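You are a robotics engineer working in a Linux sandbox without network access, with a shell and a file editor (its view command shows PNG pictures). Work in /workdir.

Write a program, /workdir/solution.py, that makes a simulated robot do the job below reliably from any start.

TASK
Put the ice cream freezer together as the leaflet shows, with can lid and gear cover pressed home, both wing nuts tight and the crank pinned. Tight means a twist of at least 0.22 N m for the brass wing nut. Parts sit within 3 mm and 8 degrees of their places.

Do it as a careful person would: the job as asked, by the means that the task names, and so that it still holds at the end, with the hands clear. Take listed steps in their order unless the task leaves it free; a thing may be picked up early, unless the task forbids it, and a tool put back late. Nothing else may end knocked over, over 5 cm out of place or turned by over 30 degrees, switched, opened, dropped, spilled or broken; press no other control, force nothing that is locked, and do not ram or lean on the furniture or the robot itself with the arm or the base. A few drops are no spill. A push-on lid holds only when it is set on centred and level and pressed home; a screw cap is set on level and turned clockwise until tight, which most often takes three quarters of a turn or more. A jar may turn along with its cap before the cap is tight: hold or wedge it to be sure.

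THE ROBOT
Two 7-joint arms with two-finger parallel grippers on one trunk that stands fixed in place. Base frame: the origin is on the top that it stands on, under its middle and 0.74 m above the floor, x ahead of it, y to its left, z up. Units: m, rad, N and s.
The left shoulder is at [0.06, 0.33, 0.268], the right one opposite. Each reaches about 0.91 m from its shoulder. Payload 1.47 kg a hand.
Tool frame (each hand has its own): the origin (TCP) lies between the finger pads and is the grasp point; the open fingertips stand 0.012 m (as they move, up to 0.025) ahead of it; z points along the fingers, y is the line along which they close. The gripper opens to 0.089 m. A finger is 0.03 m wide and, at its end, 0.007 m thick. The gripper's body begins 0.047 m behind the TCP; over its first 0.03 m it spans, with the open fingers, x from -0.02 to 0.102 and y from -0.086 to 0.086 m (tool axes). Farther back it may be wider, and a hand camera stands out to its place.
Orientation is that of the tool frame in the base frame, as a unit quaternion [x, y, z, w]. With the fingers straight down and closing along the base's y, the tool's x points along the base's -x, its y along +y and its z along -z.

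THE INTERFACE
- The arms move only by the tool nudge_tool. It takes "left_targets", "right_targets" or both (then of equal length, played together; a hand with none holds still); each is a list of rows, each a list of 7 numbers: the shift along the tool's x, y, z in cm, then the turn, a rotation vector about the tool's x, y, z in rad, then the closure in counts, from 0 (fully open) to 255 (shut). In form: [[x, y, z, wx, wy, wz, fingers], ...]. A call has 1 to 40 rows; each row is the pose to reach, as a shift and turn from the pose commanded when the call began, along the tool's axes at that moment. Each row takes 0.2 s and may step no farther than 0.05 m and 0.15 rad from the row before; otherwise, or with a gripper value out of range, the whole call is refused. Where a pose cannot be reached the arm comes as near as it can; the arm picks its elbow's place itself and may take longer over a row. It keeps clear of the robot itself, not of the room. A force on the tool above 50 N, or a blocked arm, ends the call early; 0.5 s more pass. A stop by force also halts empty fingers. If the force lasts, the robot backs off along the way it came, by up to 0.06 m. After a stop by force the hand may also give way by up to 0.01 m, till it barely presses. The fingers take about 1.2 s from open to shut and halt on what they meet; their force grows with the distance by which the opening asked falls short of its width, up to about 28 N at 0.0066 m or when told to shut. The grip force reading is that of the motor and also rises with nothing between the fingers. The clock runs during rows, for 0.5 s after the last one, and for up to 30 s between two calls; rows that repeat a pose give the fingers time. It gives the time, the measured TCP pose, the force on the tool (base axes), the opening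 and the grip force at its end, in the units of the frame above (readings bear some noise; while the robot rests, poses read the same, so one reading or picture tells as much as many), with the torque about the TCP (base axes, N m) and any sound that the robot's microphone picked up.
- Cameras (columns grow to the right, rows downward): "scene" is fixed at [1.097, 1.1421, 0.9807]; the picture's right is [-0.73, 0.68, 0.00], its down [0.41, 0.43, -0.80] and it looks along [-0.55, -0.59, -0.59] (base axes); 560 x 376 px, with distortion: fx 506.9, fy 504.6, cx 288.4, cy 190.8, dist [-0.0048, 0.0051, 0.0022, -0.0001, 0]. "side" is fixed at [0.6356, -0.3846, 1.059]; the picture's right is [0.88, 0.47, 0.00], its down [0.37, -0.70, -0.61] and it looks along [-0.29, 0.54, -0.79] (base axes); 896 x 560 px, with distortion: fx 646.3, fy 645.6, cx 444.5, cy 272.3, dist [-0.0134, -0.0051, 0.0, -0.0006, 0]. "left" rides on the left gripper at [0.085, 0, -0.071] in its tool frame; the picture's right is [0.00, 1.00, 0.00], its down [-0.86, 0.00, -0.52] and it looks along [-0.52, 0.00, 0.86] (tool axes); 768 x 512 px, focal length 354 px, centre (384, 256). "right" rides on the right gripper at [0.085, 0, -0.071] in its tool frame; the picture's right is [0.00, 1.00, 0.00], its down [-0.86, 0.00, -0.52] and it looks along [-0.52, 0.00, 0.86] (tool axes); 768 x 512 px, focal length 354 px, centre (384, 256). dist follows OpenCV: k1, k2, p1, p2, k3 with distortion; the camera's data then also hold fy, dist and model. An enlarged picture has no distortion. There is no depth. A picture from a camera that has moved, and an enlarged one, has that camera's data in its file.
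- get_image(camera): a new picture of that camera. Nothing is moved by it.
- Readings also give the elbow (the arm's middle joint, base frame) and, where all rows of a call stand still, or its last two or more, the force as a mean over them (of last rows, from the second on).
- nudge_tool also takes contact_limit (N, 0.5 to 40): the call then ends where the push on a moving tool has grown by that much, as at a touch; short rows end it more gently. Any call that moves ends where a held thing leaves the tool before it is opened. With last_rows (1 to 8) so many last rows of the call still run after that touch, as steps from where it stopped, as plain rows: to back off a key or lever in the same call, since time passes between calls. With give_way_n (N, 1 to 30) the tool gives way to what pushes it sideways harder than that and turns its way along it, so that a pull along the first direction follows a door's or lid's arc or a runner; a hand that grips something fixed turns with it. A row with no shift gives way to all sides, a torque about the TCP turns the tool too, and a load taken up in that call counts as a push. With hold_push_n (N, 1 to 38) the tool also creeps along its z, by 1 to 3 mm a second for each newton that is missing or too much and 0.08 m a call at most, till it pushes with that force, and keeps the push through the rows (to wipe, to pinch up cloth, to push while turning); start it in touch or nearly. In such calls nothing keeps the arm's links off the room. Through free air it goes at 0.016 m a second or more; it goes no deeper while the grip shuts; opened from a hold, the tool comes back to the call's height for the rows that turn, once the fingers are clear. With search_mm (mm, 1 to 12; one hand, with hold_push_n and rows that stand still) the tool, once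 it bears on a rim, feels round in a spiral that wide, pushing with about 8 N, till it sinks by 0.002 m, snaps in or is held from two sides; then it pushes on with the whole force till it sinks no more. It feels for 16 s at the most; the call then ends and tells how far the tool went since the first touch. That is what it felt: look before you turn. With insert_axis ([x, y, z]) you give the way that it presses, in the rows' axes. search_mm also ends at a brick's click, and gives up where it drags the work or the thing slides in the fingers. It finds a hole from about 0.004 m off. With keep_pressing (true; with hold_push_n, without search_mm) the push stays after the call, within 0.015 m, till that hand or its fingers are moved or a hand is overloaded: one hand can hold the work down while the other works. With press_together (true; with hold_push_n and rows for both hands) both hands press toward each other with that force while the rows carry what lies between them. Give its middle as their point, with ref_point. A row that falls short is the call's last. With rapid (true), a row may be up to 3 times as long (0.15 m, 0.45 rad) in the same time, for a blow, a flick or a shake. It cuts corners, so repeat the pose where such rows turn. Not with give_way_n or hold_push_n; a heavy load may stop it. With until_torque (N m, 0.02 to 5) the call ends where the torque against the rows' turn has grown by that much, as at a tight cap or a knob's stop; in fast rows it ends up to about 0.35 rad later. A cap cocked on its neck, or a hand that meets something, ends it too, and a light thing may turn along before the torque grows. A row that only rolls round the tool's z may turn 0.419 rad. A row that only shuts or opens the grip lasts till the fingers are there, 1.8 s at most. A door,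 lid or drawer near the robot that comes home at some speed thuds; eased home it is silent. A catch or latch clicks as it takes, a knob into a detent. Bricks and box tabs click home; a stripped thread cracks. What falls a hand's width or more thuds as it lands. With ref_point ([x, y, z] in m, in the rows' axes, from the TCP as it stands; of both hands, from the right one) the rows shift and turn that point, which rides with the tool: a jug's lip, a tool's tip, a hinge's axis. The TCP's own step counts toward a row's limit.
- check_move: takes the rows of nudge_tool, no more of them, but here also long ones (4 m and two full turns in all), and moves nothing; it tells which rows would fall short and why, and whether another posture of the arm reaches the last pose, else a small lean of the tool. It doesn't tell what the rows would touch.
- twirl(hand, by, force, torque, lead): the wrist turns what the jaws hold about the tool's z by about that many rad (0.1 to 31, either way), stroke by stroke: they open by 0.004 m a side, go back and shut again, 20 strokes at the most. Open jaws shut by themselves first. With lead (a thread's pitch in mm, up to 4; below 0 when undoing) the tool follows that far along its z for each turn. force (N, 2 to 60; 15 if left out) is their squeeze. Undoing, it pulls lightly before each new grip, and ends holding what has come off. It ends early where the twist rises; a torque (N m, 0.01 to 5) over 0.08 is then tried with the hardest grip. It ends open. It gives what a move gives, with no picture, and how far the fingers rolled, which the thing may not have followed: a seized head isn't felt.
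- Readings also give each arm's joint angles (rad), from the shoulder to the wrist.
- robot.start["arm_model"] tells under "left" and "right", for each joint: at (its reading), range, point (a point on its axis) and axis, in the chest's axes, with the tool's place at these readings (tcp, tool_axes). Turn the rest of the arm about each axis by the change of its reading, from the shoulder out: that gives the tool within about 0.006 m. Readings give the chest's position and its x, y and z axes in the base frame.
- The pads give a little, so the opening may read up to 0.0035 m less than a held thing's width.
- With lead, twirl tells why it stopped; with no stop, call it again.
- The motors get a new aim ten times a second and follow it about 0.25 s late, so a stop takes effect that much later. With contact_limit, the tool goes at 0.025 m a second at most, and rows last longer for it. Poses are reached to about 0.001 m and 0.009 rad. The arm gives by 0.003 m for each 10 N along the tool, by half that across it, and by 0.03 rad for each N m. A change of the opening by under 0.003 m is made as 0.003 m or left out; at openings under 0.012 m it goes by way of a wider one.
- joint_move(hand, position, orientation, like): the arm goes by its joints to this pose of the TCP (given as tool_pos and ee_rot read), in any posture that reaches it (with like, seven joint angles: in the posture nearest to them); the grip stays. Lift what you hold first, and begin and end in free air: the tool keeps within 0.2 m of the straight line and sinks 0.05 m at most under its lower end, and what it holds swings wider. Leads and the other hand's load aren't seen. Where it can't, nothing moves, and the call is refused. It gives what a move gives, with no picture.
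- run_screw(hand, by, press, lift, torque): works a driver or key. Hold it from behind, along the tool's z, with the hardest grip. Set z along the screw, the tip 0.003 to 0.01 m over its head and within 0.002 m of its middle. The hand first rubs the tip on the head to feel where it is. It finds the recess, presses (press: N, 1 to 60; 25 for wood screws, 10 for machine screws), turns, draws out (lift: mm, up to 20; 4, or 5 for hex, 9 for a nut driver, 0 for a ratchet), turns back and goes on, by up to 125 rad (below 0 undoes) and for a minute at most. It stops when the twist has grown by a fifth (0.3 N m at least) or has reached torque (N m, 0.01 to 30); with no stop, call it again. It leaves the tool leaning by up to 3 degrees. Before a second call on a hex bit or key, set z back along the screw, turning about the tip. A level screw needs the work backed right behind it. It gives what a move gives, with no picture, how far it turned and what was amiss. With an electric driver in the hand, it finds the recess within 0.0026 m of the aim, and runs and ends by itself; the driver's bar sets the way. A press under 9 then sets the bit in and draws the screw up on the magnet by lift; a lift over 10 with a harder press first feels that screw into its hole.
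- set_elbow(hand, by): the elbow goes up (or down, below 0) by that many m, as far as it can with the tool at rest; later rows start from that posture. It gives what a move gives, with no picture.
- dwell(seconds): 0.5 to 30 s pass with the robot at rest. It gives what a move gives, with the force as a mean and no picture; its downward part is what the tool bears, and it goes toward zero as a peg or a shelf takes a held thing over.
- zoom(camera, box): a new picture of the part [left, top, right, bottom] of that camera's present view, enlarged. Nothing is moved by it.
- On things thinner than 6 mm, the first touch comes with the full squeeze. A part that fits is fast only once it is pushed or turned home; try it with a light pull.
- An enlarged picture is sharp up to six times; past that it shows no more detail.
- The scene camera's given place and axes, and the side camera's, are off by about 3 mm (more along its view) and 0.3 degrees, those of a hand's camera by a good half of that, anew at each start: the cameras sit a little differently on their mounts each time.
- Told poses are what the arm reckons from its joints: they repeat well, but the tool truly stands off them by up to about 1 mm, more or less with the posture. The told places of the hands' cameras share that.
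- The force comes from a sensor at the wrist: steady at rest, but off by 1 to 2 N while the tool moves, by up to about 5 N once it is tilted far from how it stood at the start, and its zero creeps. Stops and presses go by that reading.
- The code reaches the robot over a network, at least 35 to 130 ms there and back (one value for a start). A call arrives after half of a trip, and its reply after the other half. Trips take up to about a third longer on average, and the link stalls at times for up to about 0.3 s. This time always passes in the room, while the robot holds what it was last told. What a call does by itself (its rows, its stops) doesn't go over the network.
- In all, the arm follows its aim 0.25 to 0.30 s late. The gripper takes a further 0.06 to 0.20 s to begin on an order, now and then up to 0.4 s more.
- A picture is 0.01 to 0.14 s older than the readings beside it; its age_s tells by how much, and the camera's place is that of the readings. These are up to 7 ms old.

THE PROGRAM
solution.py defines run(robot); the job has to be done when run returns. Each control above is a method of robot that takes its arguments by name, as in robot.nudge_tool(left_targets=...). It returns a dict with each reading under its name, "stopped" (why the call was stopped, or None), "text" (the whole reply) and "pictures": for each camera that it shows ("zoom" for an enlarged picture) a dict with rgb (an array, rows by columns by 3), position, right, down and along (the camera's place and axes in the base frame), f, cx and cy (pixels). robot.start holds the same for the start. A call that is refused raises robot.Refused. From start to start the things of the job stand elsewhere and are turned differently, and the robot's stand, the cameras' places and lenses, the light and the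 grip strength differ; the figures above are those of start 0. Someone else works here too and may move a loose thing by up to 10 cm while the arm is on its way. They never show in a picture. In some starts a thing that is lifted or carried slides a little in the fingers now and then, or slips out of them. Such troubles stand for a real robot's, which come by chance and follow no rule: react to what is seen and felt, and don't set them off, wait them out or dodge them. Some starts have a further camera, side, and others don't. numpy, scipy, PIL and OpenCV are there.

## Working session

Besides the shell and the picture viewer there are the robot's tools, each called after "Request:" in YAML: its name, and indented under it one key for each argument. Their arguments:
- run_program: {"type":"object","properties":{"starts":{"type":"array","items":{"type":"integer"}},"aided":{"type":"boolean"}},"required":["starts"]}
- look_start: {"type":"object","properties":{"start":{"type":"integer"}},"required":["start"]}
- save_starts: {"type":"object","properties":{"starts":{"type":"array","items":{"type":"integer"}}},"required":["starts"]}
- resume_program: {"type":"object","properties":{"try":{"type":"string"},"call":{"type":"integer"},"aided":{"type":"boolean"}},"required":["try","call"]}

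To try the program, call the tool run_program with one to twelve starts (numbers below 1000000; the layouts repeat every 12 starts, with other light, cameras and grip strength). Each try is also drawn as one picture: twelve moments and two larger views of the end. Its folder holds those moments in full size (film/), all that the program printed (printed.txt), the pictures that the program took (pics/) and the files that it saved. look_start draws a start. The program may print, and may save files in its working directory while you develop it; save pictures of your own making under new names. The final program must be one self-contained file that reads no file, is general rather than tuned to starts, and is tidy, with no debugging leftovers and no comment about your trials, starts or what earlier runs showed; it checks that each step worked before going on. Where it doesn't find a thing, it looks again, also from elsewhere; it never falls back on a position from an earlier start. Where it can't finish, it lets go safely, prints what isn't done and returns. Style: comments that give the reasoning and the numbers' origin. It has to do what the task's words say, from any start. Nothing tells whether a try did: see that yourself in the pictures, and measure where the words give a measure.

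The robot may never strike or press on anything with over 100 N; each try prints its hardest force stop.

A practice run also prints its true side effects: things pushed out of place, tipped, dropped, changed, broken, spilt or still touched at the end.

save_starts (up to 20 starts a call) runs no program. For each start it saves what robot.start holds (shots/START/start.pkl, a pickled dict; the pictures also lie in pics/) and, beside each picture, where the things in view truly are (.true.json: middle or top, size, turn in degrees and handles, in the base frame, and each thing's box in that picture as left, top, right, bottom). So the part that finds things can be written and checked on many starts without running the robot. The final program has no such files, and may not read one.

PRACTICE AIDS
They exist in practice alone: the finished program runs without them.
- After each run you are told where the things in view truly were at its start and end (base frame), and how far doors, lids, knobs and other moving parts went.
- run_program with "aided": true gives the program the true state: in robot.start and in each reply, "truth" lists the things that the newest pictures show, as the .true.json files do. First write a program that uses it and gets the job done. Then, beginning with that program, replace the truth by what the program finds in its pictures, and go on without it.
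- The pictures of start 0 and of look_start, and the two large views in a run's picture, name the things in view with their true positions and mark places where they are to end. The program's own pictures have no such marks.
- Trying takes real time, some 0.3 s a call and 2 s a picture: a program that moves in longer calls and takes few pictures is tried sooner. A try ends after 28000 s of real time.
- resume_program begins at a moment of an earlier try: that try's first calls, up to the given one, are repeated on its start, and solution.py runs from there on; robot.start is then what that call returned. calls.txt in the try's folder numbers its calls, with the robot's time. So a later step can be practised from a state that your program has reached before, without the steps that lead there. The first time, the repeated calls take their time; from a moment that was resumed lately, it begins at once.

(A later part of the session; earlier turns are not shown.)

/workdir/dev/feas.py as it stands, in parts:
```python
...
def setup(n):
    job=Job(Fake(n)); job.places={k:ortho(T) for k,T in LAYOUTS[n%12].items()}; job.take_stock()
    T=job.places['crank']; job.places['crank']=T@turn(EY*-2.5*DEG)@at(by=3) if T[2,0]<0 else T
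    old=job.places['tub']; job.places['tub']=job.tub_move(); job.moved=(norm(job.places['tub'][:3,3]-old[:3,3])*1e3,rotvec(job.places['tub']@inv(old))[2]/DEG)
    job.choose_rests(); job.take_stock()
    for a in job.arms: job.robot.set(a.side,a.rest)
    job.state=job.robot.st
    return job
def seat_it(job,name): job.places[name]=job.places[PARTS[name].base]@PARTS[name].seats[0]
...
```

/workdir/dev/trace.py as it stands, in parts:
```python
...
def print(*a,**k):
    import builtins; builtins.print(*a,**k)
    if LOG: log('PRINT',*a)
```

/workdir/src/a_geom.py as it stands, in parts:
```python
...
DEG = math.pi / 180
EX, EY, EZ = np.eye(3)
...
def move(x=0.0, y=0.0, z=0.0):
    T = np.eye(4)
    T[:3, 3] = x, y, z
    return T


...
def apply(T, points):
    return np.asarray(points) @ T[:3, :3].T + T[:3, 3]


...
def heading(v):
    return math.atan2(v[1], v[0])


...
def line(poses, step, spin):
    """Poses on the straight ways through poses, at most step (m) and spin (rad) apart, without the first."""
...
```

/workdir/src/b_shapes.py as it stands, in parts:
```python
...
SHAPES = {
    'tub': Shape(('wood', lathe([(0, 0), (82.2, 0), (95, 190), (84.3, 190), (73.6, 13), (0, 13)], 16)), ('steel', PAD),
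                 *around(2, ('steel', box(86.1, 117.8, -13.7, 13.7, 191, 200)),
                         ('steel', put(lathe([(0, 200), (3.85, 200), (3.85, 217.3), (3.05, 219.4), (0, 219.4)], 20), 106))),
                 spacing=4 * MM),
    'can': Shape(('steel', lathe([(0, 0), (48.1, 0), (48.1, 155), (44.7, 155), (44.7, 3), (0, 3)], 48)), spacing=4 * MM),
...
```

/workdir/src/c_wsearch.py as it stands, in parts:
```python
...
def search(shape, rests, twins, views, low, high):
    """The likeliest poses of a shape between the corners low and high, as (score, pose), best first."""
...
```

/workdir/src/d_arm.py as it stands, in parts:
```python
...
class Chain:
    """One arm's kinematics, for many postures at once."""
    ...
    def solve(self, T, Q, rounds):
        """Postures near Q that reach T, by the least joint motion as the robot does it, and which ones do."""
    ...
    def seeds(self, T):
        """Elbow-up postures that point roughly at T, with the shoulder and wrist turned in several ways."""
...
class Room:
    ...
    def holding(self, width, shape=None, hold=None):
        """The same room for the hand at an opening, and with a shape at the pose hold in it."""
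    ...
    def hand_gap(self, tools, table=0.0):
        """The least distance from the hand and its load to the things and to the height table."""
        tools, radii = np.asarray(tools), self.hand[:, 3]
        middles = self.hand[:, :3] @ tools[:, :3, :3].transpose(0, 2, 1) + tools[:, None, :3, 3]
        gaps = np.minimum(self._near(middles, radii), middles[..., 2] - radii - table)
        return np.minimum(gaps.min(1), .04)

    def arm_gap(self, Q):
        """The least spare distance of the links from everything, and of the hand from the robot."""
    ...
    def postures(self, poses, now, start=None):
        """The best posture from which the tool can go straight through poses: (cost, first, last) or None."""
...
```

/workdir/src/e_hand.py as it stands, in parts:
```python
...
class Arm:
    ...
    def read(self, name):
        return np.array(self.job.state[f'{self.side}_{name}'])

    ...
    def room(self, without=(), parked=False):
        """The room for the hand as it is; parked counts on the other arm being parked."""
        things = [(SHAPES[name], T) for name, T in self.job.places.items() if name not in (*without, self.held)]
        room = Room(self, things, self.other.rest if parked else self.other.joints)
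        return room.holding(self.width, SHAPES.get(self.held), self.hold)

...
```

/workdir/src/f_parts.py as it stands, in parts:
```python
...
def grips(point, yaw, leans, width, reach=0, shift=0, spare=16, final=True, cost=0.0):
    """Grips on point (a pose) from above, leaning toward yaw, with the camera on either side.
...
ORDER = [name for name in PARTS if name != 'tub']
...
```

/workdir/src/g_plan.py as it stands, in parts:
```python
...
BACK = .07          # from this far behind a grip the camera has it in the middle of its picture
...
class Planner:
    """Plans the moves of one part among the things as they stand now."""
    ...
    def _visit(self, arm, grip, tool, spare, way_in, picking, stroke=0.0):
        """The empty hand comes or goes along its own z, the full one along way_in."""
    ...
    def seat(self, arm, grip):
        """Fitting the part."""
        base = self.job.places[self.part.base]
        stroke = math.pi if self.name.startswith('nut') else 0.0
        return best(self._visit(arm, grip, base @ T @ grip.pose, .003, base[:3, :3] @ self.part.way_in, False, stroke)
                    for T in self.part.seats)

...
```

View /tmp/m.png

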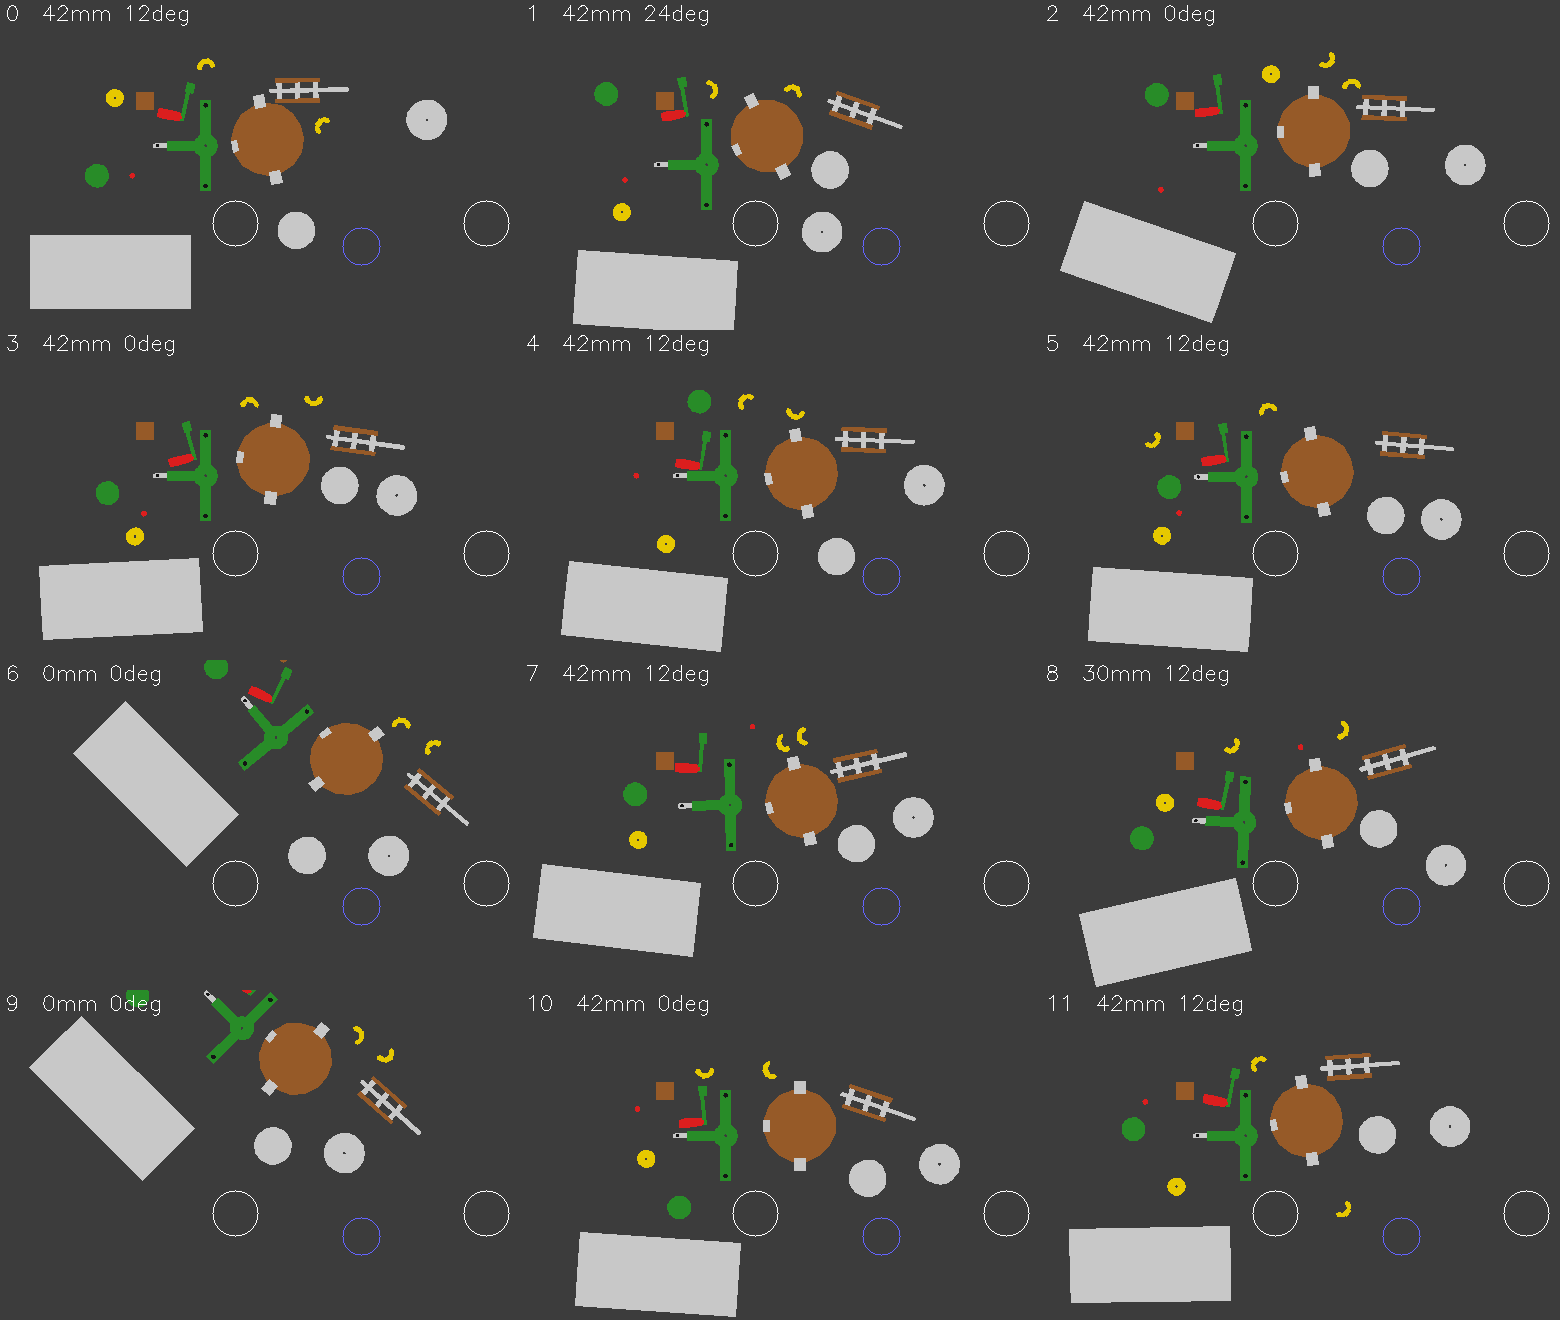

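```bash
cd /workdir; cat > dev/why.py <<'E'
import sys
args=sys.argv[1:]; sys.argv=['x']
exec(open('/workdir/dev/feas.py').read())
def why(n,name,seat=False):
    job=setup(n)
    for k in ORDER[:ORDER.index(name)]: seat_it(job,k)
    P=Planner(job,name); T=job.places[name]; print('==',n,name,(apply(T,SHAPES[name].middle)*1e3).round(),'tub',(job.places['tub'][:3,3]*1e3).round())
    for arm in job.arms:
        for gi,g in enumerate(P.part.grips):
            if seat and not g.final: continue
            out=[]
            for tw in (P.part.seats if seat else P.part.twins):
                tool=(job.places[P.part.base] if seat else T)@tw@g.pose; room=P.rooms[arm]
                empty=[tool@move(z=-BACK),tool]; full=[tool,move(z=.04)@tool]
                a=room.holding(g.width).hand_gap([tool])[0]; b=room.holding(g.width+g.spare).hand_gap(line(empty,.012,1),-.01).min()
                Q,good=arm.chain.solve(tool,arm.chain.seeds(tool),30)
                r=room.holding(g.width+g.spare)
                ag=r.arm_gap(Q[good]).max() if good.any() else None
                v=P._visit(arm,g,tool,.003 if seat else g.spare,.04*EZ,not seat,math.pi if seat and name[:3]=='nut' else 0)
                out.append('%3.0f/%3.0f/%s%s'%(a*1e3,b*1e3,'far' if ag is None else '%3.0f'%(ag*1e3),'*%.0f'%v.cost if v else ''))
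            print(arm.side[0],gi,' | '.join(out))
for a in args:
    n,name=a.split(':')[:2]; why(int(n),name.replace('_',' '),a.count(':')==2)
E
python3 dev/why.py 1:lid 1:nut_1 1:crank 6:dasher 6:nut_1 8:nut_1:s 8:pin 9:dasher 9:gear 9:crank 11:nut_1
```

```text
== 1 lid [ 38. 156.  14.] tub [290. 301.   0.]
l 0  14/ 25/far |  14/ 25/far |  14/ 25/far |  14/ 25/far |  14/ 25/far |  14/ 25/far |  14/ 25/far |  14/ 25/far |  14/ 25/far |  14/ 25/far |  14/ 25/far |  14/ 25/far
r 0  14/ 25/-34 |  14/ 25/-34 |  14/ 25/-34 |  14/ 25/-34 |  14/ 25/-34 |  14/ 25/-34 |  14/ 25/-34 |  14/ 25/-34 |  14/ 25/-34 |  14/ 25/-34 |  14/ 25/-34 |  14/ 25/-34
== 1 nut 1 [411. 230.   9.] tub [290. 301.   0.]
l 0 -52/-48/-57 | -52/-48/-57
l 1 -38/-39/-52 | -142/-152/-158
l 2 -58/-48/-52 | -106/-116/-206
l 3 -37/-40/-54 | -149/-166/-192
l 4 -41/-40/-50 | -129/-147/-192
l 5  -5/ -6/  4 | -219/-267/far
l 6 -18/-19/  4 | -219/-267/far
r 0 -52/-48/far | -52/-48/far
r 1 -38/-39/-52 | -142/-152/far
r 2 -58/-48/-52 | -106/-116/far
r 3 -37/-40/-49 | -149/-166/far
r 4 -41/-40/-49 | -129/-147/far
r 5  -5/ -6/  6 | -219/-267/far
r 6 -18/-19/  6 | -219/-267/far
== 1 crank [386. 546.  13.] tub [290. 301.   0.]
l 0 -45/-41/-35
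l 1 -45/-41/-35
l 2 -45/-40/far
l 3 -45/-40/far
l 4 -162/-191/-241
l 5 -162/-191/-241
l 6 -199/-241/far
l 7 -199/-241/far
l 8 -215/-264/far
l 9 -215/-264/far
l 10  -6/ -6/ 40
l 11  -6/ -6/ 40
l 12  -6/ -6/ 40
l 13  -6/ -6/ 40
l 14  -6/ -3/ 40
l 15  -6/ -3/ 40
r 0 -45/-41/far
r 1 -45/-41/far
r 2 -45/-40/far
r 3 -45/-40/far
r 4 -162/-191/far
r 5 -162/-191/far
r 6 -199/-241/far
r 7 -199/-241/far
r 8 -215/-264/far
r 9 -215/-264/far
r 10  -6/ -6/far
r 11  -6/ -6/far
r 12  -6/ -6/far
r 13  -6/ -6/far
r 14  -6/ -3/far
r 15  -6/ -3/far
== 6 dasher [ 282. -201.   32.] tub [388.  39.   0.]
l 0 -25/-23/far |  14/ 24/far | -25/-23/far | -111/-123/far
l 1 -25/-23/far | -41/-31/far | -25/-23/far | -78/-90/far
l 2 -25/-23/far |  13/ 23/far | -25/-23/-112 | -118/-139/far
l 3 -25/-23/far | -20/-10/far | -25/-23/-112 | -107/-128/far
l 4 -25/-23/far |  14/ 24/-95 | -25/-23/-42 | -160/-198/far
l 5 -25/-23/far |  14/ 24/-95 | -25/-23/-44 | -160/-198/far
l 6 -25/-23/far |  16/ 26/-72 | -25/-23/-34 | -179/-224/far
l 7 -25/-23/far |  16/ 26/-72 | -25/-23/-50 | -179/-224/far
r 0 -25/-23/-34 |  14/ 24/far | -25/-23/-99 | -111/-123/-133
r 1 -25/-23/-48 | -41/-31/-23 | -25/-23/-99 | -78/-90/-133
r 2 -25/-23/-34 |  13/ 23/far | -25/-23/-110 | -118/-139/-174
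r 3 -25/-23/-35 | -20/-10/-19 | -25/-23/-110 | -107/-128/-174
r 4 -25/-23/-34 |  14/ 24/far | -25/-23/-39 | -160/-198/-251
r 5 -25/-23/-34 |  14/ 24/far | -25/-23/-41 | -160/-198/-251
r 6 -25/-23/-34 |  16/ 26/far | -25/-23/-34 | -179/-224/-280
r 7 -25/-23/-34 |  16/ 26/far | -25/-23/-47 | -179/-224/-280
== 6 nut 1 [ 483. -105.    9.] tub [388.  39.   0.]
l 0 -52/-48/-57 | -52/-48/-57
l 1  -8/-10/ -9 | -142/-152/-158
l 2 -58/-48/ -9 | -106/-116/-158
l 3  -9/-11/ 11 | -149/-166/-192
l 4 -41/-31/ 11 | -129/-147/-192
l 5   2/ -1/ -8 | -219/-267/far
l 6   2/ -1/ -8 | -219/-267/far
r 0 -52/-48/-57 | -52/-48/-57
r 1  -8/-10/ 26 | -142/-152/-158
r 2 -58/-48/ 26 | -106/-116/-158
r 3  -9/-11/ 16 | -149/-166/-192
r 4 -41/-31/ 16 | -129/-147/-192
r 5   2/ -1/  2 | -219/-267/far
r 6   2/ -1/  2 | -219/-267/far
== 8 nut 1 [419. 443.   9.] tub [272. 211.   0.]
l 0   3/  7/  3 |   3/  3/  3 |   3/  3/  3 |   3/  3/  3 |   3/  3/  2 |   3/  3/  3 |   3/  7/  3 |   3/  3/  3 |   3/  3/  3 |   3/  3/  3 |   3/  3/  3 |   3/  3/  3
r 0   3/  7/ 19 |   3/  3/ 19 |   3/  3/ 19 |   3/  3/ 19 |   3/  3/  5 |   3/  3/  2 |   3/  7/ 19 |   3/  3/ 19 |   3/  3/ 19 |   3/  3/ -4 |   3/  3/ 19 |   3/  3/ 19
== 8 pin [419. 265.  20.] tub [272. 211.   0.]
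l 0 -10/-10/ -4 | -14/-15/ -4 | -12/-18/ -4 | -16/-16/ -4 |  -8/-15/ -4 |  -7/-10/ -4 | -10/-10/ -4 | -14/-15/ -4 | -12/-18/ -4 |  -5/-14/ -4 |  -5/ -7/ -4 |  -5/ -8/ -4
r 0 -10/-10/-14 | -14/-15/-14 | -12/-18/-14 | -16/-16/-14 |  -8/-15/-14 |  -7/-10/-14 | -10/-10/-14 | -14/-15/-14 | -12/-18/-14 |  -5/-14/-14 |  -5/ -7/-14 |  -5/ -8/-14
== 9 dasher [339. -77.  32.] tub [467. 173.   0.]
l 0 -25/-23/far |  14/ 24/-59 | -25/-23/-61 | -111/-123/far
l 1 -25/-23/far | -41/-31/-59 | -25/-23/-61 | -78/-90/far
l 2 -25/-23/far |  13/ 23/-66 | -25/-23/-34 | -118/-139/far
l 3 -25/-23/far | -20/-10/-66 | -25/-23/-34 | -107/-128/far
l 4 -25/-23/far |  14/ 24/-43 | -25/-23/-54 | -160/-198/far
l 5 -25/-23/far |  14/ 24/-43 | -25/-23/-54 | -160/-198/far
l 6 -25/-23/far |  16/ 26/ -2 | -25/-23/-81 | -179/-224/far
l 7 -25/-23/far |  16/ 26/ -2 | -25/-23/-82 | -179/-224/far
r 0 -25/-23/-34 |  14/ 24/-62 | -25/-23/-51 | -111/-123/-133
r 1 -25/-23/-34 | -41/-31/-49 | -25/-23/-51 | -78/-90/-173
r 2 -25/-23/-34 |  13/ 23/far | -25/-23/-34 | -118/-139/-174
r 3 -25/-23/-34 | -20/-10/-70 | -25/-23/-34 | -107/-128/-174
r 4 -25/-23/-34 |  14/ 24/ 35 | -25/-23/-34 | -160/-198/-251
r 5 -25/-23/-34 |  14/ 24/ 35 | -25/-23/-34 | -160/-198/-251
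r 6 -25/-23/-34 |  16/ 26/ 40 | -25/-23/-62 | -179/-224/-280
r 7 -25/-23/-34 |  16/ 26/ 40 | -25/-23/-62 | -179/-224/-280
== 9 gear [760. 518.  13.] tub [467. 173.   0.]
l 0  18/ 28/ 40 |  18/ 28/ 40 |  18/ 28/ 40 |  18/ 28/ 40 |  18/ 28/ 40 |  18/ 28/ 40 |  18/ 28/ 40 |  18/ 28/ 40 |  17/ 28/ 40 |  18/ 28/far |  18/ 28/far |  18/ 28/far
r 0  18/ 28/far |  18/ 28/far |  18/ 28/far |  18/ 28/far |  18/ 28/far |  18/ 28/far |  18/ 28/far |  18/ 28/far |  17/ 28/far |  18/ 28/far |  18/ 28/far |  18/ 28/far
== 9 crank [690. 284.  13.] tub [467. 173.   0.]
l 0 -45/-41/far
l 1 -45/-41/far
l 2 -45/-40/far
l 3 -45/-40/far
l 4 -162/-191/far
l 5 -162/-191/far
l 6 -199/-241/far
l 7 -199/-241/far
l 8 -215/-264/far
l 9 -215/-264/far
l 10   3/ 14/far
l 11   3/ 14/far
l 12   3/ 14/ 40*2
l 13   3/ 14/ 40*1
l 14   2/ 12/ 14*4
l 15   2/ 12/ 14*4
r 0 -45/-41/far
r 1 -45/-41/far
r 2 -45/-40/far
r 3 -45/-40/far
r 4 -162/-191/far
r 5 -162/-191/far
r 6 -199/-241/far
r 7 -199/-241/far
r 8 -215/-264/far
r 9 -215/-264/far
r 10   3/ 14/far
r 11   3/ 14/far
r 12   3/ 14/far
r 13   3/ 14/far
r 14   2/ 12/far
r 15   2/ 12/far
== 11 nut 1 [ 68. 148.   9.] tub [305. 249.   0.]
l 0 -52/-48/-57 | -52/-48/-57
l 1  -3/-22/-27 | -142/-152/-158
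l 2 -58/-48/-27 | -106/-116/-158
l 3   2/-18/-31 | -149/-166/-192
l 4 -41/-31/-31 | -129/-147/-192
l 5   2/ 14/far | -219/-267/far
l 6   2/ 14/far | -219/-267/far
r 0 -52/-48/far | -52/-48/far
r 1  -3/-22/far | -142/-152/far
r 2 -58/-48/far | -106/-116/far
r 3   2/-18/-50 | -149/-166/far
r 4 -41/-31/-50 | -129/-147/far
r 5   2/ 14/ -9 | -219/-267/far
r 6   2/ 14/ -9 | -219/-267/far
```

```bash
cd /workdir; grep -h -B3 -A2 "left the tool\|leaves the tool\|no longer" runs/*/log.txt | cut -c1-260 | head -80; cat runs/024_start7/calls.txt | tail -30 | cut -c1-160
```

```text
52 t=96.5 lift l [175.8  -3.7 197.4] F [-0.3 -0.1 -2.9] M [-0.09 -0.1  -0.02] w=5.2  
  fit#8 inspect can n=1 q=[0.8] d= [0.33 0.05 0.41] r= [-0.52 -0.01 -0.  ]
== checkpoint canheld call 53 wall 145s
54 t=100.2 travel l [273.   30.1 311.8] F [  1.2   8.9 -12.2] M [-0.75  0.13  0.02] w=0.0  stopped (left hand): the held thing left the tool; the commanded pose is now the measured one
55 t=103.0 travel l [268.  -13.  560.4] F [-0.5  0.5 -0.3] M [-0.08 -0.08  0.01] w=0.0  
56 t=104.7 travel l [327.7 193.4 390.9] F [-0.4  0.1  0.3] M [ 0.01 -0.05  0.  ] w=0.0  
--
 [ 0.474 -0.562  0.     2.084 -0.002  1.627  1.518]]
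[array([ 0.176, -0.004,  0.197]), array([0.328, 0.193, 0.571]), array([0.328, 0.193, 0.391])]
  fit#1 inspect can n=1 q=[0.83] d= [-0.04 -0.02  0.03] r= [-0.01 -0.01  0.04]
55 t=102.8 travel l [292.8  22.8 370.6] F [-0.6  0.7  4.2] M [-0.03 -0.11  0.  ] w=0.0  stopped (left hand): the held thing left the tool; the commanded pose is now the measured one
56 t=104.4 travel l [328.  193.4 451.7] F [ 0.  -0.2 -0.1] M [ 0.05 -0.02  0.01] w=0.0  
57 t=105.5 travel l [327.6 192.7 390.7] F [-0.1 -0.2  0.2] M [ 0.04 -0.01 -0.01] w=0.0  
--
222 t=358.7 travel l [395.  113.3 296.8] F [-0.1 -0.6  0.9] M [ 0.04 -0.1  -0.06] w=48.1  
223 t=362.1 travel l [254.   -7.8 308.5] F [ 0.1 -0.7  0.4] M [ 0.07 -0.01 -0.05] w=48.1  
224 t=363.0 travel l [254.1  -8.3 308.6] F [ 0.  -0.6  0.5] M [ 0.05 -0.04 -0.04] w=48.1  
225 t=366.5 travel l [256.3 -12.6  83.9] F [ 0.  -0.7  1. ] M [ 0.06 -0.05 -0.05] w=17.0  stopped in row 15 (left hand): the held thing left the tool; the commanded pose is now the measured one
--
108 t=216.3 lift l [ 213.6 -168.1   80.1] F [ 0.6 -0.3 -0.6] M [0.05 0.1  0.01] w=26.0  
  fit#36 inspect lid n=1 q=[0.91] d= [ 0.28 -0.08 -0.03] r= [-0.04  0.01 -0.04]
  fit#37 inspect lid n=1 q=[0.91] d= [ 0.28 -0.08 -0.03] r= [-0.04  0.01 -0.04]
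110 t=220.8 travel l [320.4 -50.6 208.9] F [ 0.5 -0.4  0.3] M [0.06 0.08 0.01] w=0.0  heard: thud | stopped in row 13 (left hand): the held thing left the tool; the commanded pose is now the measured one
PRINT the lid is not where it was
111 t=222.2 travel l [295.  -75.2 269. ] F [ 0.8 -0.2  0. ] M [0.02 0.12 0.07] w=0.0  
--
  fit#69 inspect nut n=1 q=[0.3] d= [ 1.07 -0.37  4.57] r= [0.07 8.5  0.06]
  fit#70 inspect nut n=1 q=[0.29] d= [-6.55 -0.58  1.02] r= [ 0.05 -3.65  0.16]
  fit#71 inspect nut n=1 q=[0.19] d= [ 5.12 -0.14  5.24] r= [-0.    3.8   0.03]
220 t=397.3 travel r [433.5 118.6 128.6] F [ 0.4  0.  -0.3] M [0.04 0.02 0.05] w=14.8  stopped in row 4 (right hand): the held thing left the tool; the commanded pose is now the measured one
PRINT the nut 1 is not where it was
221 t=399.6 travel r [433.4  98.4 266.6] F [ 0.4  0.3 -0.6] M [0.   0.04 0.03] w=0.0  
--
  fit#1 run nut n=1 q=[0.74] d= [-0.17 -0.29 -0.79] r= [ 0.07 -0.19  0.49]
Z [171.8  189.06 217.44] [  0.148  -0.382 -18.134]
245 t=407.3 run l [172.4 189.2 238.1] F [-0.2  0.3  0.2] M [-0.05 -0.02 -0.03] w=56.0  
246 t=408.5 jaws l [171.5 189.1 237.9] F [-2.5 -0.9  0.9] M [-0.06  0.02 -0.04] w=16.4  stopped in row 1 (left hand): the held thing left the tool; the commanded pose is now the measured one
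247 t=411.9 spin l [171.3 189.  236.9] F [-0.5 -0.2  0.5] M [-0.01  0.01  0.01] w=16.8 {'hold_push_n': 3, 'until_torque': 0.1} 
[ 1.723 -1.354 -0.483  2.773 -0.485  1.674 -1.916]
--
466 t=854.2 lift l [174.4 640.4  83.3] F [-0.2  0.1 -0.3] M [ 0.   -0.02 -0.01] w=19.6  
  fit#34 inspect gear n=1 q=[0.76] d= [ 0.1  -0.16 -0.07] r= [ 0.12 -0.03  0.  ]
  fit#35 inspect gear n=1 q=[0.75] d= [ 0.14 -0.18 -0.11] r= [ 0.08 -0.07 -0.01]
468 t=858.1 travel l [286.7 580.7 141.9] F [-0.1 -0.2  0.7] M [ 0.03 -0.02 -0.01] w=0.0  stopped in row 9 (left hand): the held thing left the tool; the commanded pose is now the measured one
PRINT the gear is not where it was
469 t=860.6 travel l [252.3 580.9 269.7] F [ 0.3 -0.2  0.9] M [ 0.02  0.1  -0.01] w=0.0  
--
470 t=868.5 travel l [299.  570.2 150. ] F [-0.1  0.1 -0.1] M [ 0.01 -0.01 -0.02] w=19.6  
471 t=870.9 travel l [366.3 447.5 220.2] F [ 0.   0.  -0.2] M [ 0.01  0.02 -0.02] w=19.6  
472 t=871.9 travel l [367.  447.7 220.2] F [-0.2 -0.2 -0.3] M [ 0.04 -0.02 -0.02] w=19.6  
473 t=873.3 travel l [373.  380.3 255.8] F [-0.2 -0.2  0.9] M [ 0.04 -0.03 -0.02] w=0.0  heard: thud | stopped in row 5 (left hand): the held thing left the tool; the commanded pose is now the measured one
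PRINT the gear is not where it was
474 t=876.4 travel l [373.  344.3 269.7] F [-0.3  0.3  0.8] M [-0.08 -0.02 -0.03] w=0.0  
521 937.1 s zoom
522 938.7 s nudge_tool
523 944.7 s nudge_tool
524 947.9 s nudge_tool
525 949.1 s nudge_tool
526 950.7 s nudge_tool
527 950.7 s zoom
528 950.8 s zoom
529 952.6 s nudge_tool
530 952.6 s zoom
531 952.7 s zoom
532 954.5 s nudge_tool
533 956.1 s nudge_tool
534 956.2 s zoom
535 957.6 s nudge_tool
536 963.8 s nudge_tool
537 967.0 s nudge_tool
538 968.2 s nudge_tool
539 969.8 s nudge_tool
540 969.8 s zoom
541 969.9 s zoom
542 971.7 s nudge_tool
543 971.8 s zoom
544 971.8 s zoom
545 973.6 s nudge_tool
546 975.2 s nudge_tool
547 975.3 s zoom
548 976.8 s nudge_tool
549 982.9 s nudge_tool
550 986.1 s nudge_tool
```

```bash
cd /workdir; cat > /tmp/w.py <<'E'
import sys
sys.argv=['x']
exec(open('/workdir/dev/feas.py').read())
for n in (8,0):
  job=setup(n); name='nut 1'
  for k in ORDER[:ORDER.index(name)]: seat_it(job,k)
  P=Planner(job,name); g=P.part.grips[0]
  print('stud',apply(job.places['tub'],[-.106,0,0]),'left rest',job.left.rest)
  for arm in job.arms:
    r=P.rooms[arm].holding(.03)
    for k,tw in enumerate(P.part.seats):
        tool=job.places['tub']@tw@g.pose
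        Q,good=arm.chain.solve(tool,arm.chain.seeds(tool),30); Q=Q[good]
        if not len(Q): continue
        ag=r.arm_gap(Q); i=ag.argmax()
        f=r.postures([tool],arm.joints); f2=r.postures([move(z=.03)@tool,tool],arm.joints)
        print(arm.side,k,'cam heading %.0f'%(heading(tool[:3,0])/DEG),Q[i].round(2),'%.0f'%(ag[i]*1e3),'hand %.0f'%(r.hand_gap([tool])[0]*1e3),f and round(f[0],1),f2 and round(f2[0],1))
print(job.left.chain.low,job.left.chain.high)
E
python3 /tmp/w.py
```

```text
stud [0.167 0.194 0.   ] left rest [ 0.685 -0.15  -1.89   1.6    0.     1.5    0.   ]
left 0 cam heading 9 [ 1.03 -1.18 -0.08  2.81 -0.08  1.51  1.16] 3 hand 5 None None
left 1 cam heading 39 [ 1.03 -1.18 -0.08  2.81 -0.08  1.51  1.68] 3 hand 3 4.2 4.2
left 2 cam heading 69 [ 1.03 -1.18 -0.08  2.81 -0.08  1.51  2.2 ] 3 hand 3 4.4 4.4
left 3 cam heading 99 [ 1.03 -1.18 -0.08  2.81 -0.08  1.51  2.73] 3 hand 3 None None
left 4 cam heading 129 [ 1.07 -1.18 -0.11  2.81 -0.11  1.51 -2.99] 2 hand 3 None None
left 5 cam heading 159 [ 1.03 -1.18 -0.08  2.81 -0.08  1.51 -2.51] 3 hand 3 4.5 4.5
left 6 cam heading -171 [ 1.03 -1.18 -0.08  2.81 -0.08  1.51 -1.98] 3 hand 5 4.3 4.3
left 7 cam heading -141 [ 1.03 -1.18 -0.08  2.81 -0.08  1.51 -1.46] 3 hand 3 4.2 4.2
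left 8 cam heading -111 [ 1.03 -1.18 -0.08  2.81 -0.08  1.51 -0.94] 3 hand 3 4.1 4.1
left 9 cam heading -81 [ 1.03 -1.18 -0.08  2.81 -0.08  1.51 -0.41] 3 hand 3 None None
left 10 cam heading -51 [ 1.03 -1.18 -0.08  2.81 -0.08  1.51  0.11] 3 hand 3 4.0 4.0
left 11 cam heading -21 [ 1.03 -1.18 -0.08  2.81 -0.08  1.51  0.63] 3 hand 3 4.1 4.1
right 0 cam heading 9 [ 0.38  0.46  1.19  1.73 -0.45  1.26  1.52] 19 hand 5 2.7 2.6
right 1 cam heading 39 [ 0.38  0.46  1.19  1.73 -0.45  1.26  0.99] 19 hand 3 2.5 2.5
right 2 cam heading 69 [ 0.38  0.46  1.19  1.73 -0.45  1.26  0.47] 19 hand 3 2.4 2.4
right 3 cam heading 99 [ 0.38  0.46  1.19  1.73 -0.45  1.26 -0.05] 19 hand 3 2.4 2.4
right 4 cam heading 129 [ 0.38  0.46  1.19  1.73 -0.45  1.26 -0.58] 5 hand 3 4.0 3.8
right 5 cam heading 159 [ 0.38  0.46  1.19  1.73 -0.45  1.26 -1.1 ] 2 hand 3 4.5 4.5
right 6 cam heading -171 [ 0.38  0.46  1.19  1.73 -0.45  1.26 -1.62] 19 hand 5 2.7 2.7
right 7 cam heading -141 [ 0.38  0.46  1.19  1.73 -0.45  1.26 -2.15] 19 hand 3 2.9 2.9
right 8 cam heading -111 [ 0.37  0.47  1.21  1.73 -0.46  1.27 -2.66] 19 hand 3 3.2 3.2
right 9 cam heading -81 [ 0.64  0.3   0.83  1.74 -0.23  1.2   2.95] -4 hand 3 None None
right 10 cam heading -51 [ 0.38  0.46  1.19  1.73 -0.45  1.26  2.57] 19 hand 3 3.1 3.1
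right 11 cam heading -21 [ 0.38  0.46  1.19  1.73 -0.45  1.26  2.04] 19 hand 3 2.9 2.9
stud [0.178 0.225 0.   ] left rest [ 0.534 -0.15  -1.791  1.6    0.     1.5    0.   ]
left 0 cam heading 12 [ 1.2  -1.31 -0.28  2.82 -0.27  1.62  1.32] 40 hand 5 1.9 1.8
left 1 cam heading 42 [ 1.21 -1.31 -0.28  2.82 -0.27  1.62  1.85] 32 hand 3 1.9 1.9
left 2 cam heading 72 [ 2.3  -1.84 -0.54  2.71 -0.66  2.19 -2.99] 38 hand 3 2.1 2.1
left 3 cam heading 102 [ 1.32 -1.35 -0.35  2.81 -0.34  1.66  2.99] 26 hand 3 2.4 2.4
left 4 cam heading 132 [ 1.07 -1.28 -0.21  2.82 -0.2   1.59 -2.98] -2 hand 3 None None
left 5 cam heading 162 [ 1.07 -1.28 -0.21  2.82 -0.2   1.59 -2.45] 11 hand 3 3.6 3.6
left 6 cam heading -168 [ 1.2  -1.31 -0.28  2.82 -0.27  1.62 -1.82] 40 hand 5 2.1 2.1
left 7 cam heading -138 [ 1.07 -1.28 -0.21  2.82 -0.2   1.59 -1.4 ] 32 hand 3 1.9 1.9
left 8 cam heading -108 [ 1.21 -1.31 -0.28  2.82 -0.27  1.62 -0.77] 38 hand 3 1.8 1.8
left 9 cam heading -78 [ 1.2  -1.31 -0.28  2.82 -0.27  1.62 -0.25] 40 hand 3 1.7 1.7
left 10 cam heading -48 [ 1.2  -1.31 -0.28  2.82 -0.27  1.62  0.28] 40 hand 3 1.7 1.7
left 11 cam heading -18 [ 1.2  -1.31 -0.28  2.82 -0.27  1.62  0.8 ] 40 hand 3 1.8 1.8
right 0 cam heading 12 [ 0.53  0.56  1.09  1.58 -0.51  1.32  1.47] -10 hand 5 None None
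right 1 cam heading 42 [ 0.53  0.56  1.09  1.58 -0.51  1.32  0.95] -10 hand 3 None None
right 2 cam heading 72 [ 0.53  0.56  1.09  1.58 -0.51  1.32  0.43] -10 hand 3 None None
right 3 cam heading 102 [ 0.53  0.56  1.09  1.58 -0.51  1.32 -0.1 ] -10 hand 3 None None
right 4 cam heading 132 [ 0.53  0.56  1.09  1.58 -0.51  1.32 -0.62] -10 hand 3 None None
right 5 cam heading 162 [ 0.53  0.56  1.09  1.58 -0.51  1.32 -1.14] -10 hand 3 None None
right 6 cam heading -168 [ 0.53  0.56  1.09  1.58 -0.51  1.32 -1.67] -10 hand 5 None None
right 7 cam heading -138 [ 0.53  0.56  1.09  1.58 -0.51  1.32 -2.19] -10 hand 3 None None
right 8 cam heading -108 [ 0.51  0.58  1.12  1.57 -0.53  1.33 -2.7 ] -9 hand 3 None None
right 9 cam heading -78 [ 0.6   0.49  0.96  1.58 -0.41  1.29  2.99] -17 hand 3 None None
right 10 cam heading -48 [ 0.53  0.56  1.09  1.58 -0.51  1.32  2.52] -10 hand 3 None None
right 11 cam heading -18 [ 0.53  0.56  1.09  1.58 -0.51  1.32  2.  ] -10 hand 3 None None
[-3.054 -2.025 -3.054 -0.052 -3.054 -1.658 -3.054] [3.054 2.059 3.054 3.159 3.054 3.107 3.054]
```

```bash
cd /workdir; cat > /tmp/w.py <<'E'
import sys
sys.argv=['x']
exec(open('/workdir/dev/feas.py').read())
old=Chain.seeds
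def seeds(self,T):
    Q=old(self,T); rng=np.random.default_rng(0)
    return np.clip(np.concatenate([Q]+[Q+rng.normal(size=Q.shape)*(.4,.5,.4,.4,.3,.3,.1) for _ in range(6)]),self.low+.1,self.high-.1)
for n in (8,):
  job=setup(n); name='nut 1'
  for k in ORDER[:ORDER.index(name)]: seat_it(job,k)
  for S in (old,seeds):
    Chain.seeds=S
    P=Planner(job,name); g=P.part.grips[0]
    for arm in job.arms:
        t=time.time(); v=P.seat(arm,g); print(arm.side,v and (v.cost,v.posture,heading(v.tool[:3,0])/DEG),time.time()-t)
    arm=job.left; r=P.rooms[arm].holding(.03); tool=job.places['tub']@P.part.seats[10]@g.pose
    Q,good=arm.chain.solve(tool,arm.chain.seeds(tool),30); Q=Q[good]; ag=r.arm_gap(Q); o=np.argsort(Q[:,2])
    print(len(Q)); 
    for i in o[::max(1,len(o)//25)]: print(Q[i].round(2),'%.0f'%(ag[i]*1e3))
E
python3 /tmp/w.py
```

```text
left None 0.3020775318145752
right None 0.46911096572875977
36
[ 2.01 -1.52 -0.57  2.74 -0.6   1.86  0.9 ] -5
[ 1.87 -1.44 -0.53  2.76 -0.54  1.77  0.78] -6
[ 1.74 -1.38 -0.48  2.77 -0.48  1.71  0.68] -10
[ 1.62 -1.33 -0.43  2.78 -0.42  1.65  0.59] -14
[ 1.62 -1.32 -0.43  2.78 -0.42  1.65  0.58] -14
[ 1.39 -1.24 -0.31  2.8  -0.29  1.57  0.4 ] -15
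[ 1.39 -1.24 -0.31  2.8  -0.29  1.57  0.4 ] -15
[ 1.38 -1.24 -0.3   2.8  -0.29  1.57  0.39] -15
[ 1.34 -1.23 -0.28  2.8  -0.26  1.56  0.35] -13
[ 1.26 -1.21 -0.23  2.8  -0.22  1.54  0.29] -9
[ 1.25 -1.21 -0.23  2.8  -0.21  1.54  0.29] -8
[ 1.15 -1.19 -0.17  2.81 -0.15  1.52  0.21] -2
[ 1.14 -1.19 -0.16  2.81 -0.15  1.52  0.2 ] -2
[ 1.14 -1.19 -0.16  2.81 -0.14  1.52  0.2 ] -2
[ 1.09 -1.18 -0.12  2.81 -0.11  1.51  0.16] 1
[ 1.03 -1.18 -0.08  2.81 -0.08  1.51  0.11] 3
[ 0.91 -1.17 -0.01  2.81 -0.01  1.5   0.02] -1
[ 0.9  -1.17 -0.    2.81 -0.    1.5   0.01] -3
[ 0.9  -1.17 -0.    2.81 -0.    1.5   0.01] -3
[ 0.89 -1.17  0.01  2.81  0.01  1.5   0.  ] -6
[ 0.77 -1.18  0.08  2.81  0.08  1.51 -0.09] -32
[ 0.71 -1.18  0.12  2.81  0.11  1.51 -0.14] -44
[ 0.66 -1.19  0.16  2.81  0.14  1.52 -0.18] -55
[ 0.66 -1.19  0.16  2.81  0.15  1.52 -0.18] -56
[ 0.65 -1.19  0.17  2.81  0.15  1.52 -0.19] -58
[ 0.55 -1.21  0.23  2.8   0.21  1.54 -0.27] -77
[ 0.54 -1.21  0.23  2.8   0.22  1.54 -0.27] -79
[ 0.46 -1.23  0.28  2.8   0.26  1.56 -0.33] -92
[ 0.42 -1.24  0.3   2.8   0.29  1.57 -0.37] -98
[ 0.41 -1.24  0.31  2.8   0.29  1.57 -0.38] -100
[ 0.41 -1.24  0.31  2.8   0.29  1.57 -0.38] -100
[ 0.18 -1.32  0.43  2.78  0.42  1.65 -0.56] -130
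[ 0.18 -1.33  0.43  2.78  0.42  1.65 -0.56] -130
[ 0.06 -1.38  0.48  2.77  0.48  1.71 -0.66] -139
[-0.07 -1.44  0.53  2.76  0.54  1.77 -0.76] -144
[-0.21 -1.52  0.57  2.74  0.6   1.86 -0.88] -145
left None 1.1691060066223145
right (np.float64(6.977506208466671), array([ 0.284,  0.669,  1.467,  1.64 , -0.671,  1.452, -0.434]), 128.99976900788087) 1.0299460887908936
252
[ 2.99  1.49 -2.59  2.75  0.57  1.82 -0.83] -144
[ 1.95 -1.49 -0.55  2.75 -0.57  1.82  0.85] -6
[ 1.77 -1.39 -0.5   2.77 -0.49  1.72  0.7 ] -8
[ 1.66 -1.34 -0.45  2.78 -0.44  1.67  0.61] -13
[ 1.5  -1.28 -0.37  2.79 -0.36  1.61  0.49] -14
[ 1.38 -1.24 -0.31  2.8  -0.29  1.57  0.39] -15
[ 1.3  -1.22 -0.25  2.8  -0.24  1.55  0.32] -11
[ 1.25 -1.21 -0.23  2.8  -0.21  1.54  0.29] -8
[ 1.17 -1.19 -0.17  2.81 -0.16  1.52  0.22] -3
[ 1.1  -1.19 -0.13  2.81 -0.12  1.52  0.17] 0
[ 1.03 -1.18 -0.08  2.81 -0.08  1.51  0.11] 3
[ 0.99 -1.18 -0.06  2.81 -0.05  1.51  0.08] 2
[ 0.91 -1.17 -0.01  2.81 -0.01  1.5   0.02] -1
[ 0.87 -1.17  0.02  2.81  0.02  1.5  -0.01] -10
[ 0.77 -1.18  0.08  2.81  0.08  1.51 -0.09] -32
[ 0.72 -1.18  0.12  2.81  0.11  1.51 -0.13] -42
[ 0.64 -1.19  0.17  2.81  0.16  1.52 -0.19] -59
[ 0.54 -1.21  0.23  2.8   0.22  1.54 -0.27] -79
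[ 0.5  -1.22  0.26  2.8   0.24  1.55 -0.31] -86
[ 0.43 -1.24  0.3   2.8   0.28  1.57 -0.36] -97
[ 0.4  -1.25  0.32  2.8   0.3   1.57 -0.39] -102
[ 0.32 -1.27  0.36  2.79  0.35  1.6  -0.45] -114
[ 0.19 -1.32  0.43  2.78  0.42  1.65 -0.56] -129
[ 0.06 -1.38  0.48  2.77  0.48  1.7  -0.66] -139
[-0.21 -1.52  0.57  2.74  0.6   1.86 -0.88] -145
[-1.68  1.26  2.79  2.79 -0.33  1.59  0.45] 40
```

```bash
cd /workdir; cat runs/02*/log.txt | grep "fit#" | python3 -c "
import sys,re,collections,numpy as np
D=collections.defaultdict(list)
for l in sys.stdin:
    m=re.search(r'fit#\d+ (\w+) (\w+) n=(\d+) q=\[(.*?)\]',l)
    if m and m.group(4).strip(): D[m.group(1),m.group(2)].append(np.mean([float(x) for x in m.group(4).split()]))
for k in sorted(D): print(k,len(D[k]),np.sort(D[k]).round(2)[[0,len(D[k])//10,len(D[k])//4,len(D[k])//2,-1]])
"; cat runs/020_start2/log.txt | tail -30 | cut -c1-200
```

```text
('calibrate', 'fingers') 8 [0.79 0.79 0.9  0.92 1.  ]
('inspect', 'can') 16 [0.57 0.59 0.8  0.87 0.94]
('inspect', 'cover') 4 [0.71 0.71 0.72 0.73 0.73]
('inspect', 'crank') 28 [0.17 0.29 0.42 0.55 0.87]
('inspect', 'dasher') 34 [0.08 0.11 0.16 0.28 0.68]
('inspect', 'frame') 16 [0.58 0.58 0.62 0.63 0.75]
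('inspect', 'gear') 16 [0.73 0.74 0.75 0.76 0.77]
('inspect', 'lid') 18 [0.84 0.84 0.87 0.89 0.92]
('inspect', 'nut') 78 [0.16 0.29 0.41 0.69 0.78]
('inspect', 'pin') 6 [0.72 0.72 0.8  0.82 0.83]
('line_up', 'dasher') 12 [0.1  0.15 0.18 0.48 0.62]
('locate', 'can') 12 [0.54 0.56 0.63 0.78 0.87]
('locate', 'cover') 3 [0.54 0.54 0.54 0.73 0.81]
('locate', 'crank') 19 [0.29 0.29 0.3  0.36 0.73]
('locate', 'dasher') 12 [0.41 0.42 0.52 0.58 0.66]
('locate', 'frame') 12 [0.61 0.62 0.66 0.68 0.76]
('locate', 'gear') 18 [0.09 0.09 0.19 0.68 0.79]
('locate', 'lid') 18 [0.49 0.51 0.71 0.76 0.94]
('locate', 'nut') 35 [0.28 0.36 0.38 0.68 0.91]
('locate', 'pin') 3 [0.83 0.83 0.83 0.87 0.87]
('locate', 'tub') 12 [0.5  0.52 0.56 0.57 0.69]
('run', 'nut') 5 [0.69 0.69 0.72 0.72 0.74]
('screw', 'nut') 13 [0.63 0.68 0.71 0.73 0.75]
('sight', 'can') 7 [0.53 0.53 0.53 0.74 0.89]
('sight', 'frame') 11 [0.31 0.34 0.47 0.64 0.81]
('sight', 'tub') 13 [0.29 0.44 0.49 0.56 0.75]
PLAN nut 1 cost 4.3 right grip 0 stop False 1.0s
300 t=519.7 jaws r [516.1  62.  280.1] F [ 0.6 -0.1  0.4] M [-0.01  0.09  0.04] w=34.1  
301 t=520.9 travel r [444.9  87.7  97.2] F [-0.2  0.  -1. ] M [ 0.   -0.01  0.  ] w=34.1  
  fit#92 locate nut n=1 q=[0.74] d= [ 0.82  0.13 -0.03] r= [ 0.12 -0.22  0.65]
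303 t=522.0 fetch r [446.   87.4  62.7] F [0.4 0.1 0.2] M [-0.01  0.07  0.02] w=34.1  
  fit#93 locate nut n=2 q=[0.67 0.69] d= [0.06 0.21 0.59] r= [-0.01 -0.09  0.02]
305 t=524.6 fetch r [445.8  87.6  28.4] F [0.4 0.2 0. ] M [-0.04  0.06  0.01] w=34.1 {'contact_limit': 6} 
306 t=526.0 jaws r [446.   87.7  27.9] F [ 0.3  0.3 -0.1] M [-0.06  0.06  0.03] w=17.9  
307 t=527.6 lift r [445.5  86.9  68.7] F [ 0.2  0.2 -0.8] M [-0.04  0.04  0.  ] w=17.9  
  fit#94 inspect nut n=1 q=[0.75] d= [0.02 0.25 0.29] r= [ 0.09 -0.33 -0.18]
  fit#95 inspect nut n=1 q=[0.76] d= [-0.16  0.25  0.48] r= [ 0.1  -0.36 -0.15]
309 t=531.1 travel r [446.   87.  188.7] F [ 0.4  0.4 -0.4] M [-0.07  0.06  0.02] w=17.9  
310 t=533.7 travel r [343.9 184.4 284.1] F [ 0.1 -0.2 -0.6] M [0.04 0.02 0.02] w=17.9  
311 t=534.6 travel r [344.3 184.3 284.3] F [ 0.3 -0.1 -0.7] M [0.   0.04 0.02] w=17.9  
312 t=536.8 travel r [237.1 224.5 359.7] F [ 0.4 -0.2 -0.2] M [0.03 0.06 0.02] w=17.9  
313 t=537.7 travel r [237.8 224.5 359.7] F [ 0.5  0.  -0.4] M [0.01 0.07 0.01] w=17.9  
314 t=539.1 travel r [194.3 229.5 386.9] F [ 1.   0.3 -0.9] M [-0.04  0.14  0.01] w=17.9  
315 t=539.9 travel r [194.7 229.4 387.1] F [ 0.4 -0.2 -0.2] M [0.03 0.07 0.02] w=17.9  
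316 t=541.9 travel r [194.2 229.4 267.2] F [ 0.5 -0.1  0. ] M [0.   0.08 0.01] w=17.9  
317 t=543.4 sight r [233.8 189.5 267.3] F [ 0.6 -0.4 -0.1] M [0.04 0.1  0.01] w=17.9  
319 t=544.9 sight r [194.1 149.6 267.2] F [ 0.7  0.7 -0.4] M [-0.1   0.1   0.04] w=17.9  
321 t=546.7 sight r [193.8 229.8 266.9] F [ 0.3 -0.1 -0.4] M [0.01 0.03 0.01] w=17.9  
  fit#96 sight tub n=2 q=[0.73 0.77] d= [0.09 0.26 0.74] r= [ 0.08  0.03 -0.53]
322 t=548.5 insert r [193.9 230.  258.1] F [ 0.6  0.1 -0.6] M [-0.02  0.1   0.01] w=17.9  
  fit#97 inspect nut n=1 q=[0.78] d= [-0.15 -0.04  0.15] r= [-0.08  0.04  0.26]
  fit#98 inspect nut n=1 q=[0.78] d= [-0.22 -0.05  0.23] r= [-0.07  0.02  0.27]
324 t=549.9 insert r [194.  229.9 251. ] F [0.5 0.1 0.1] M [-0.01  0.08  0.01] w=17.9  
325 t=552.4 insert r [194.2 229.7 245.8] F [0.6 0.  0.4] M [0.02 0.11 0.  ] w=17.9 {'contact_limit': 5} stopped in row 10 (right hand): the force on the tool changed by as much as was asked; the comma
SHORT nut 1 8.055 lean [0. 0. 0.]
== checkpoint nuton call 325 wall 773s
```

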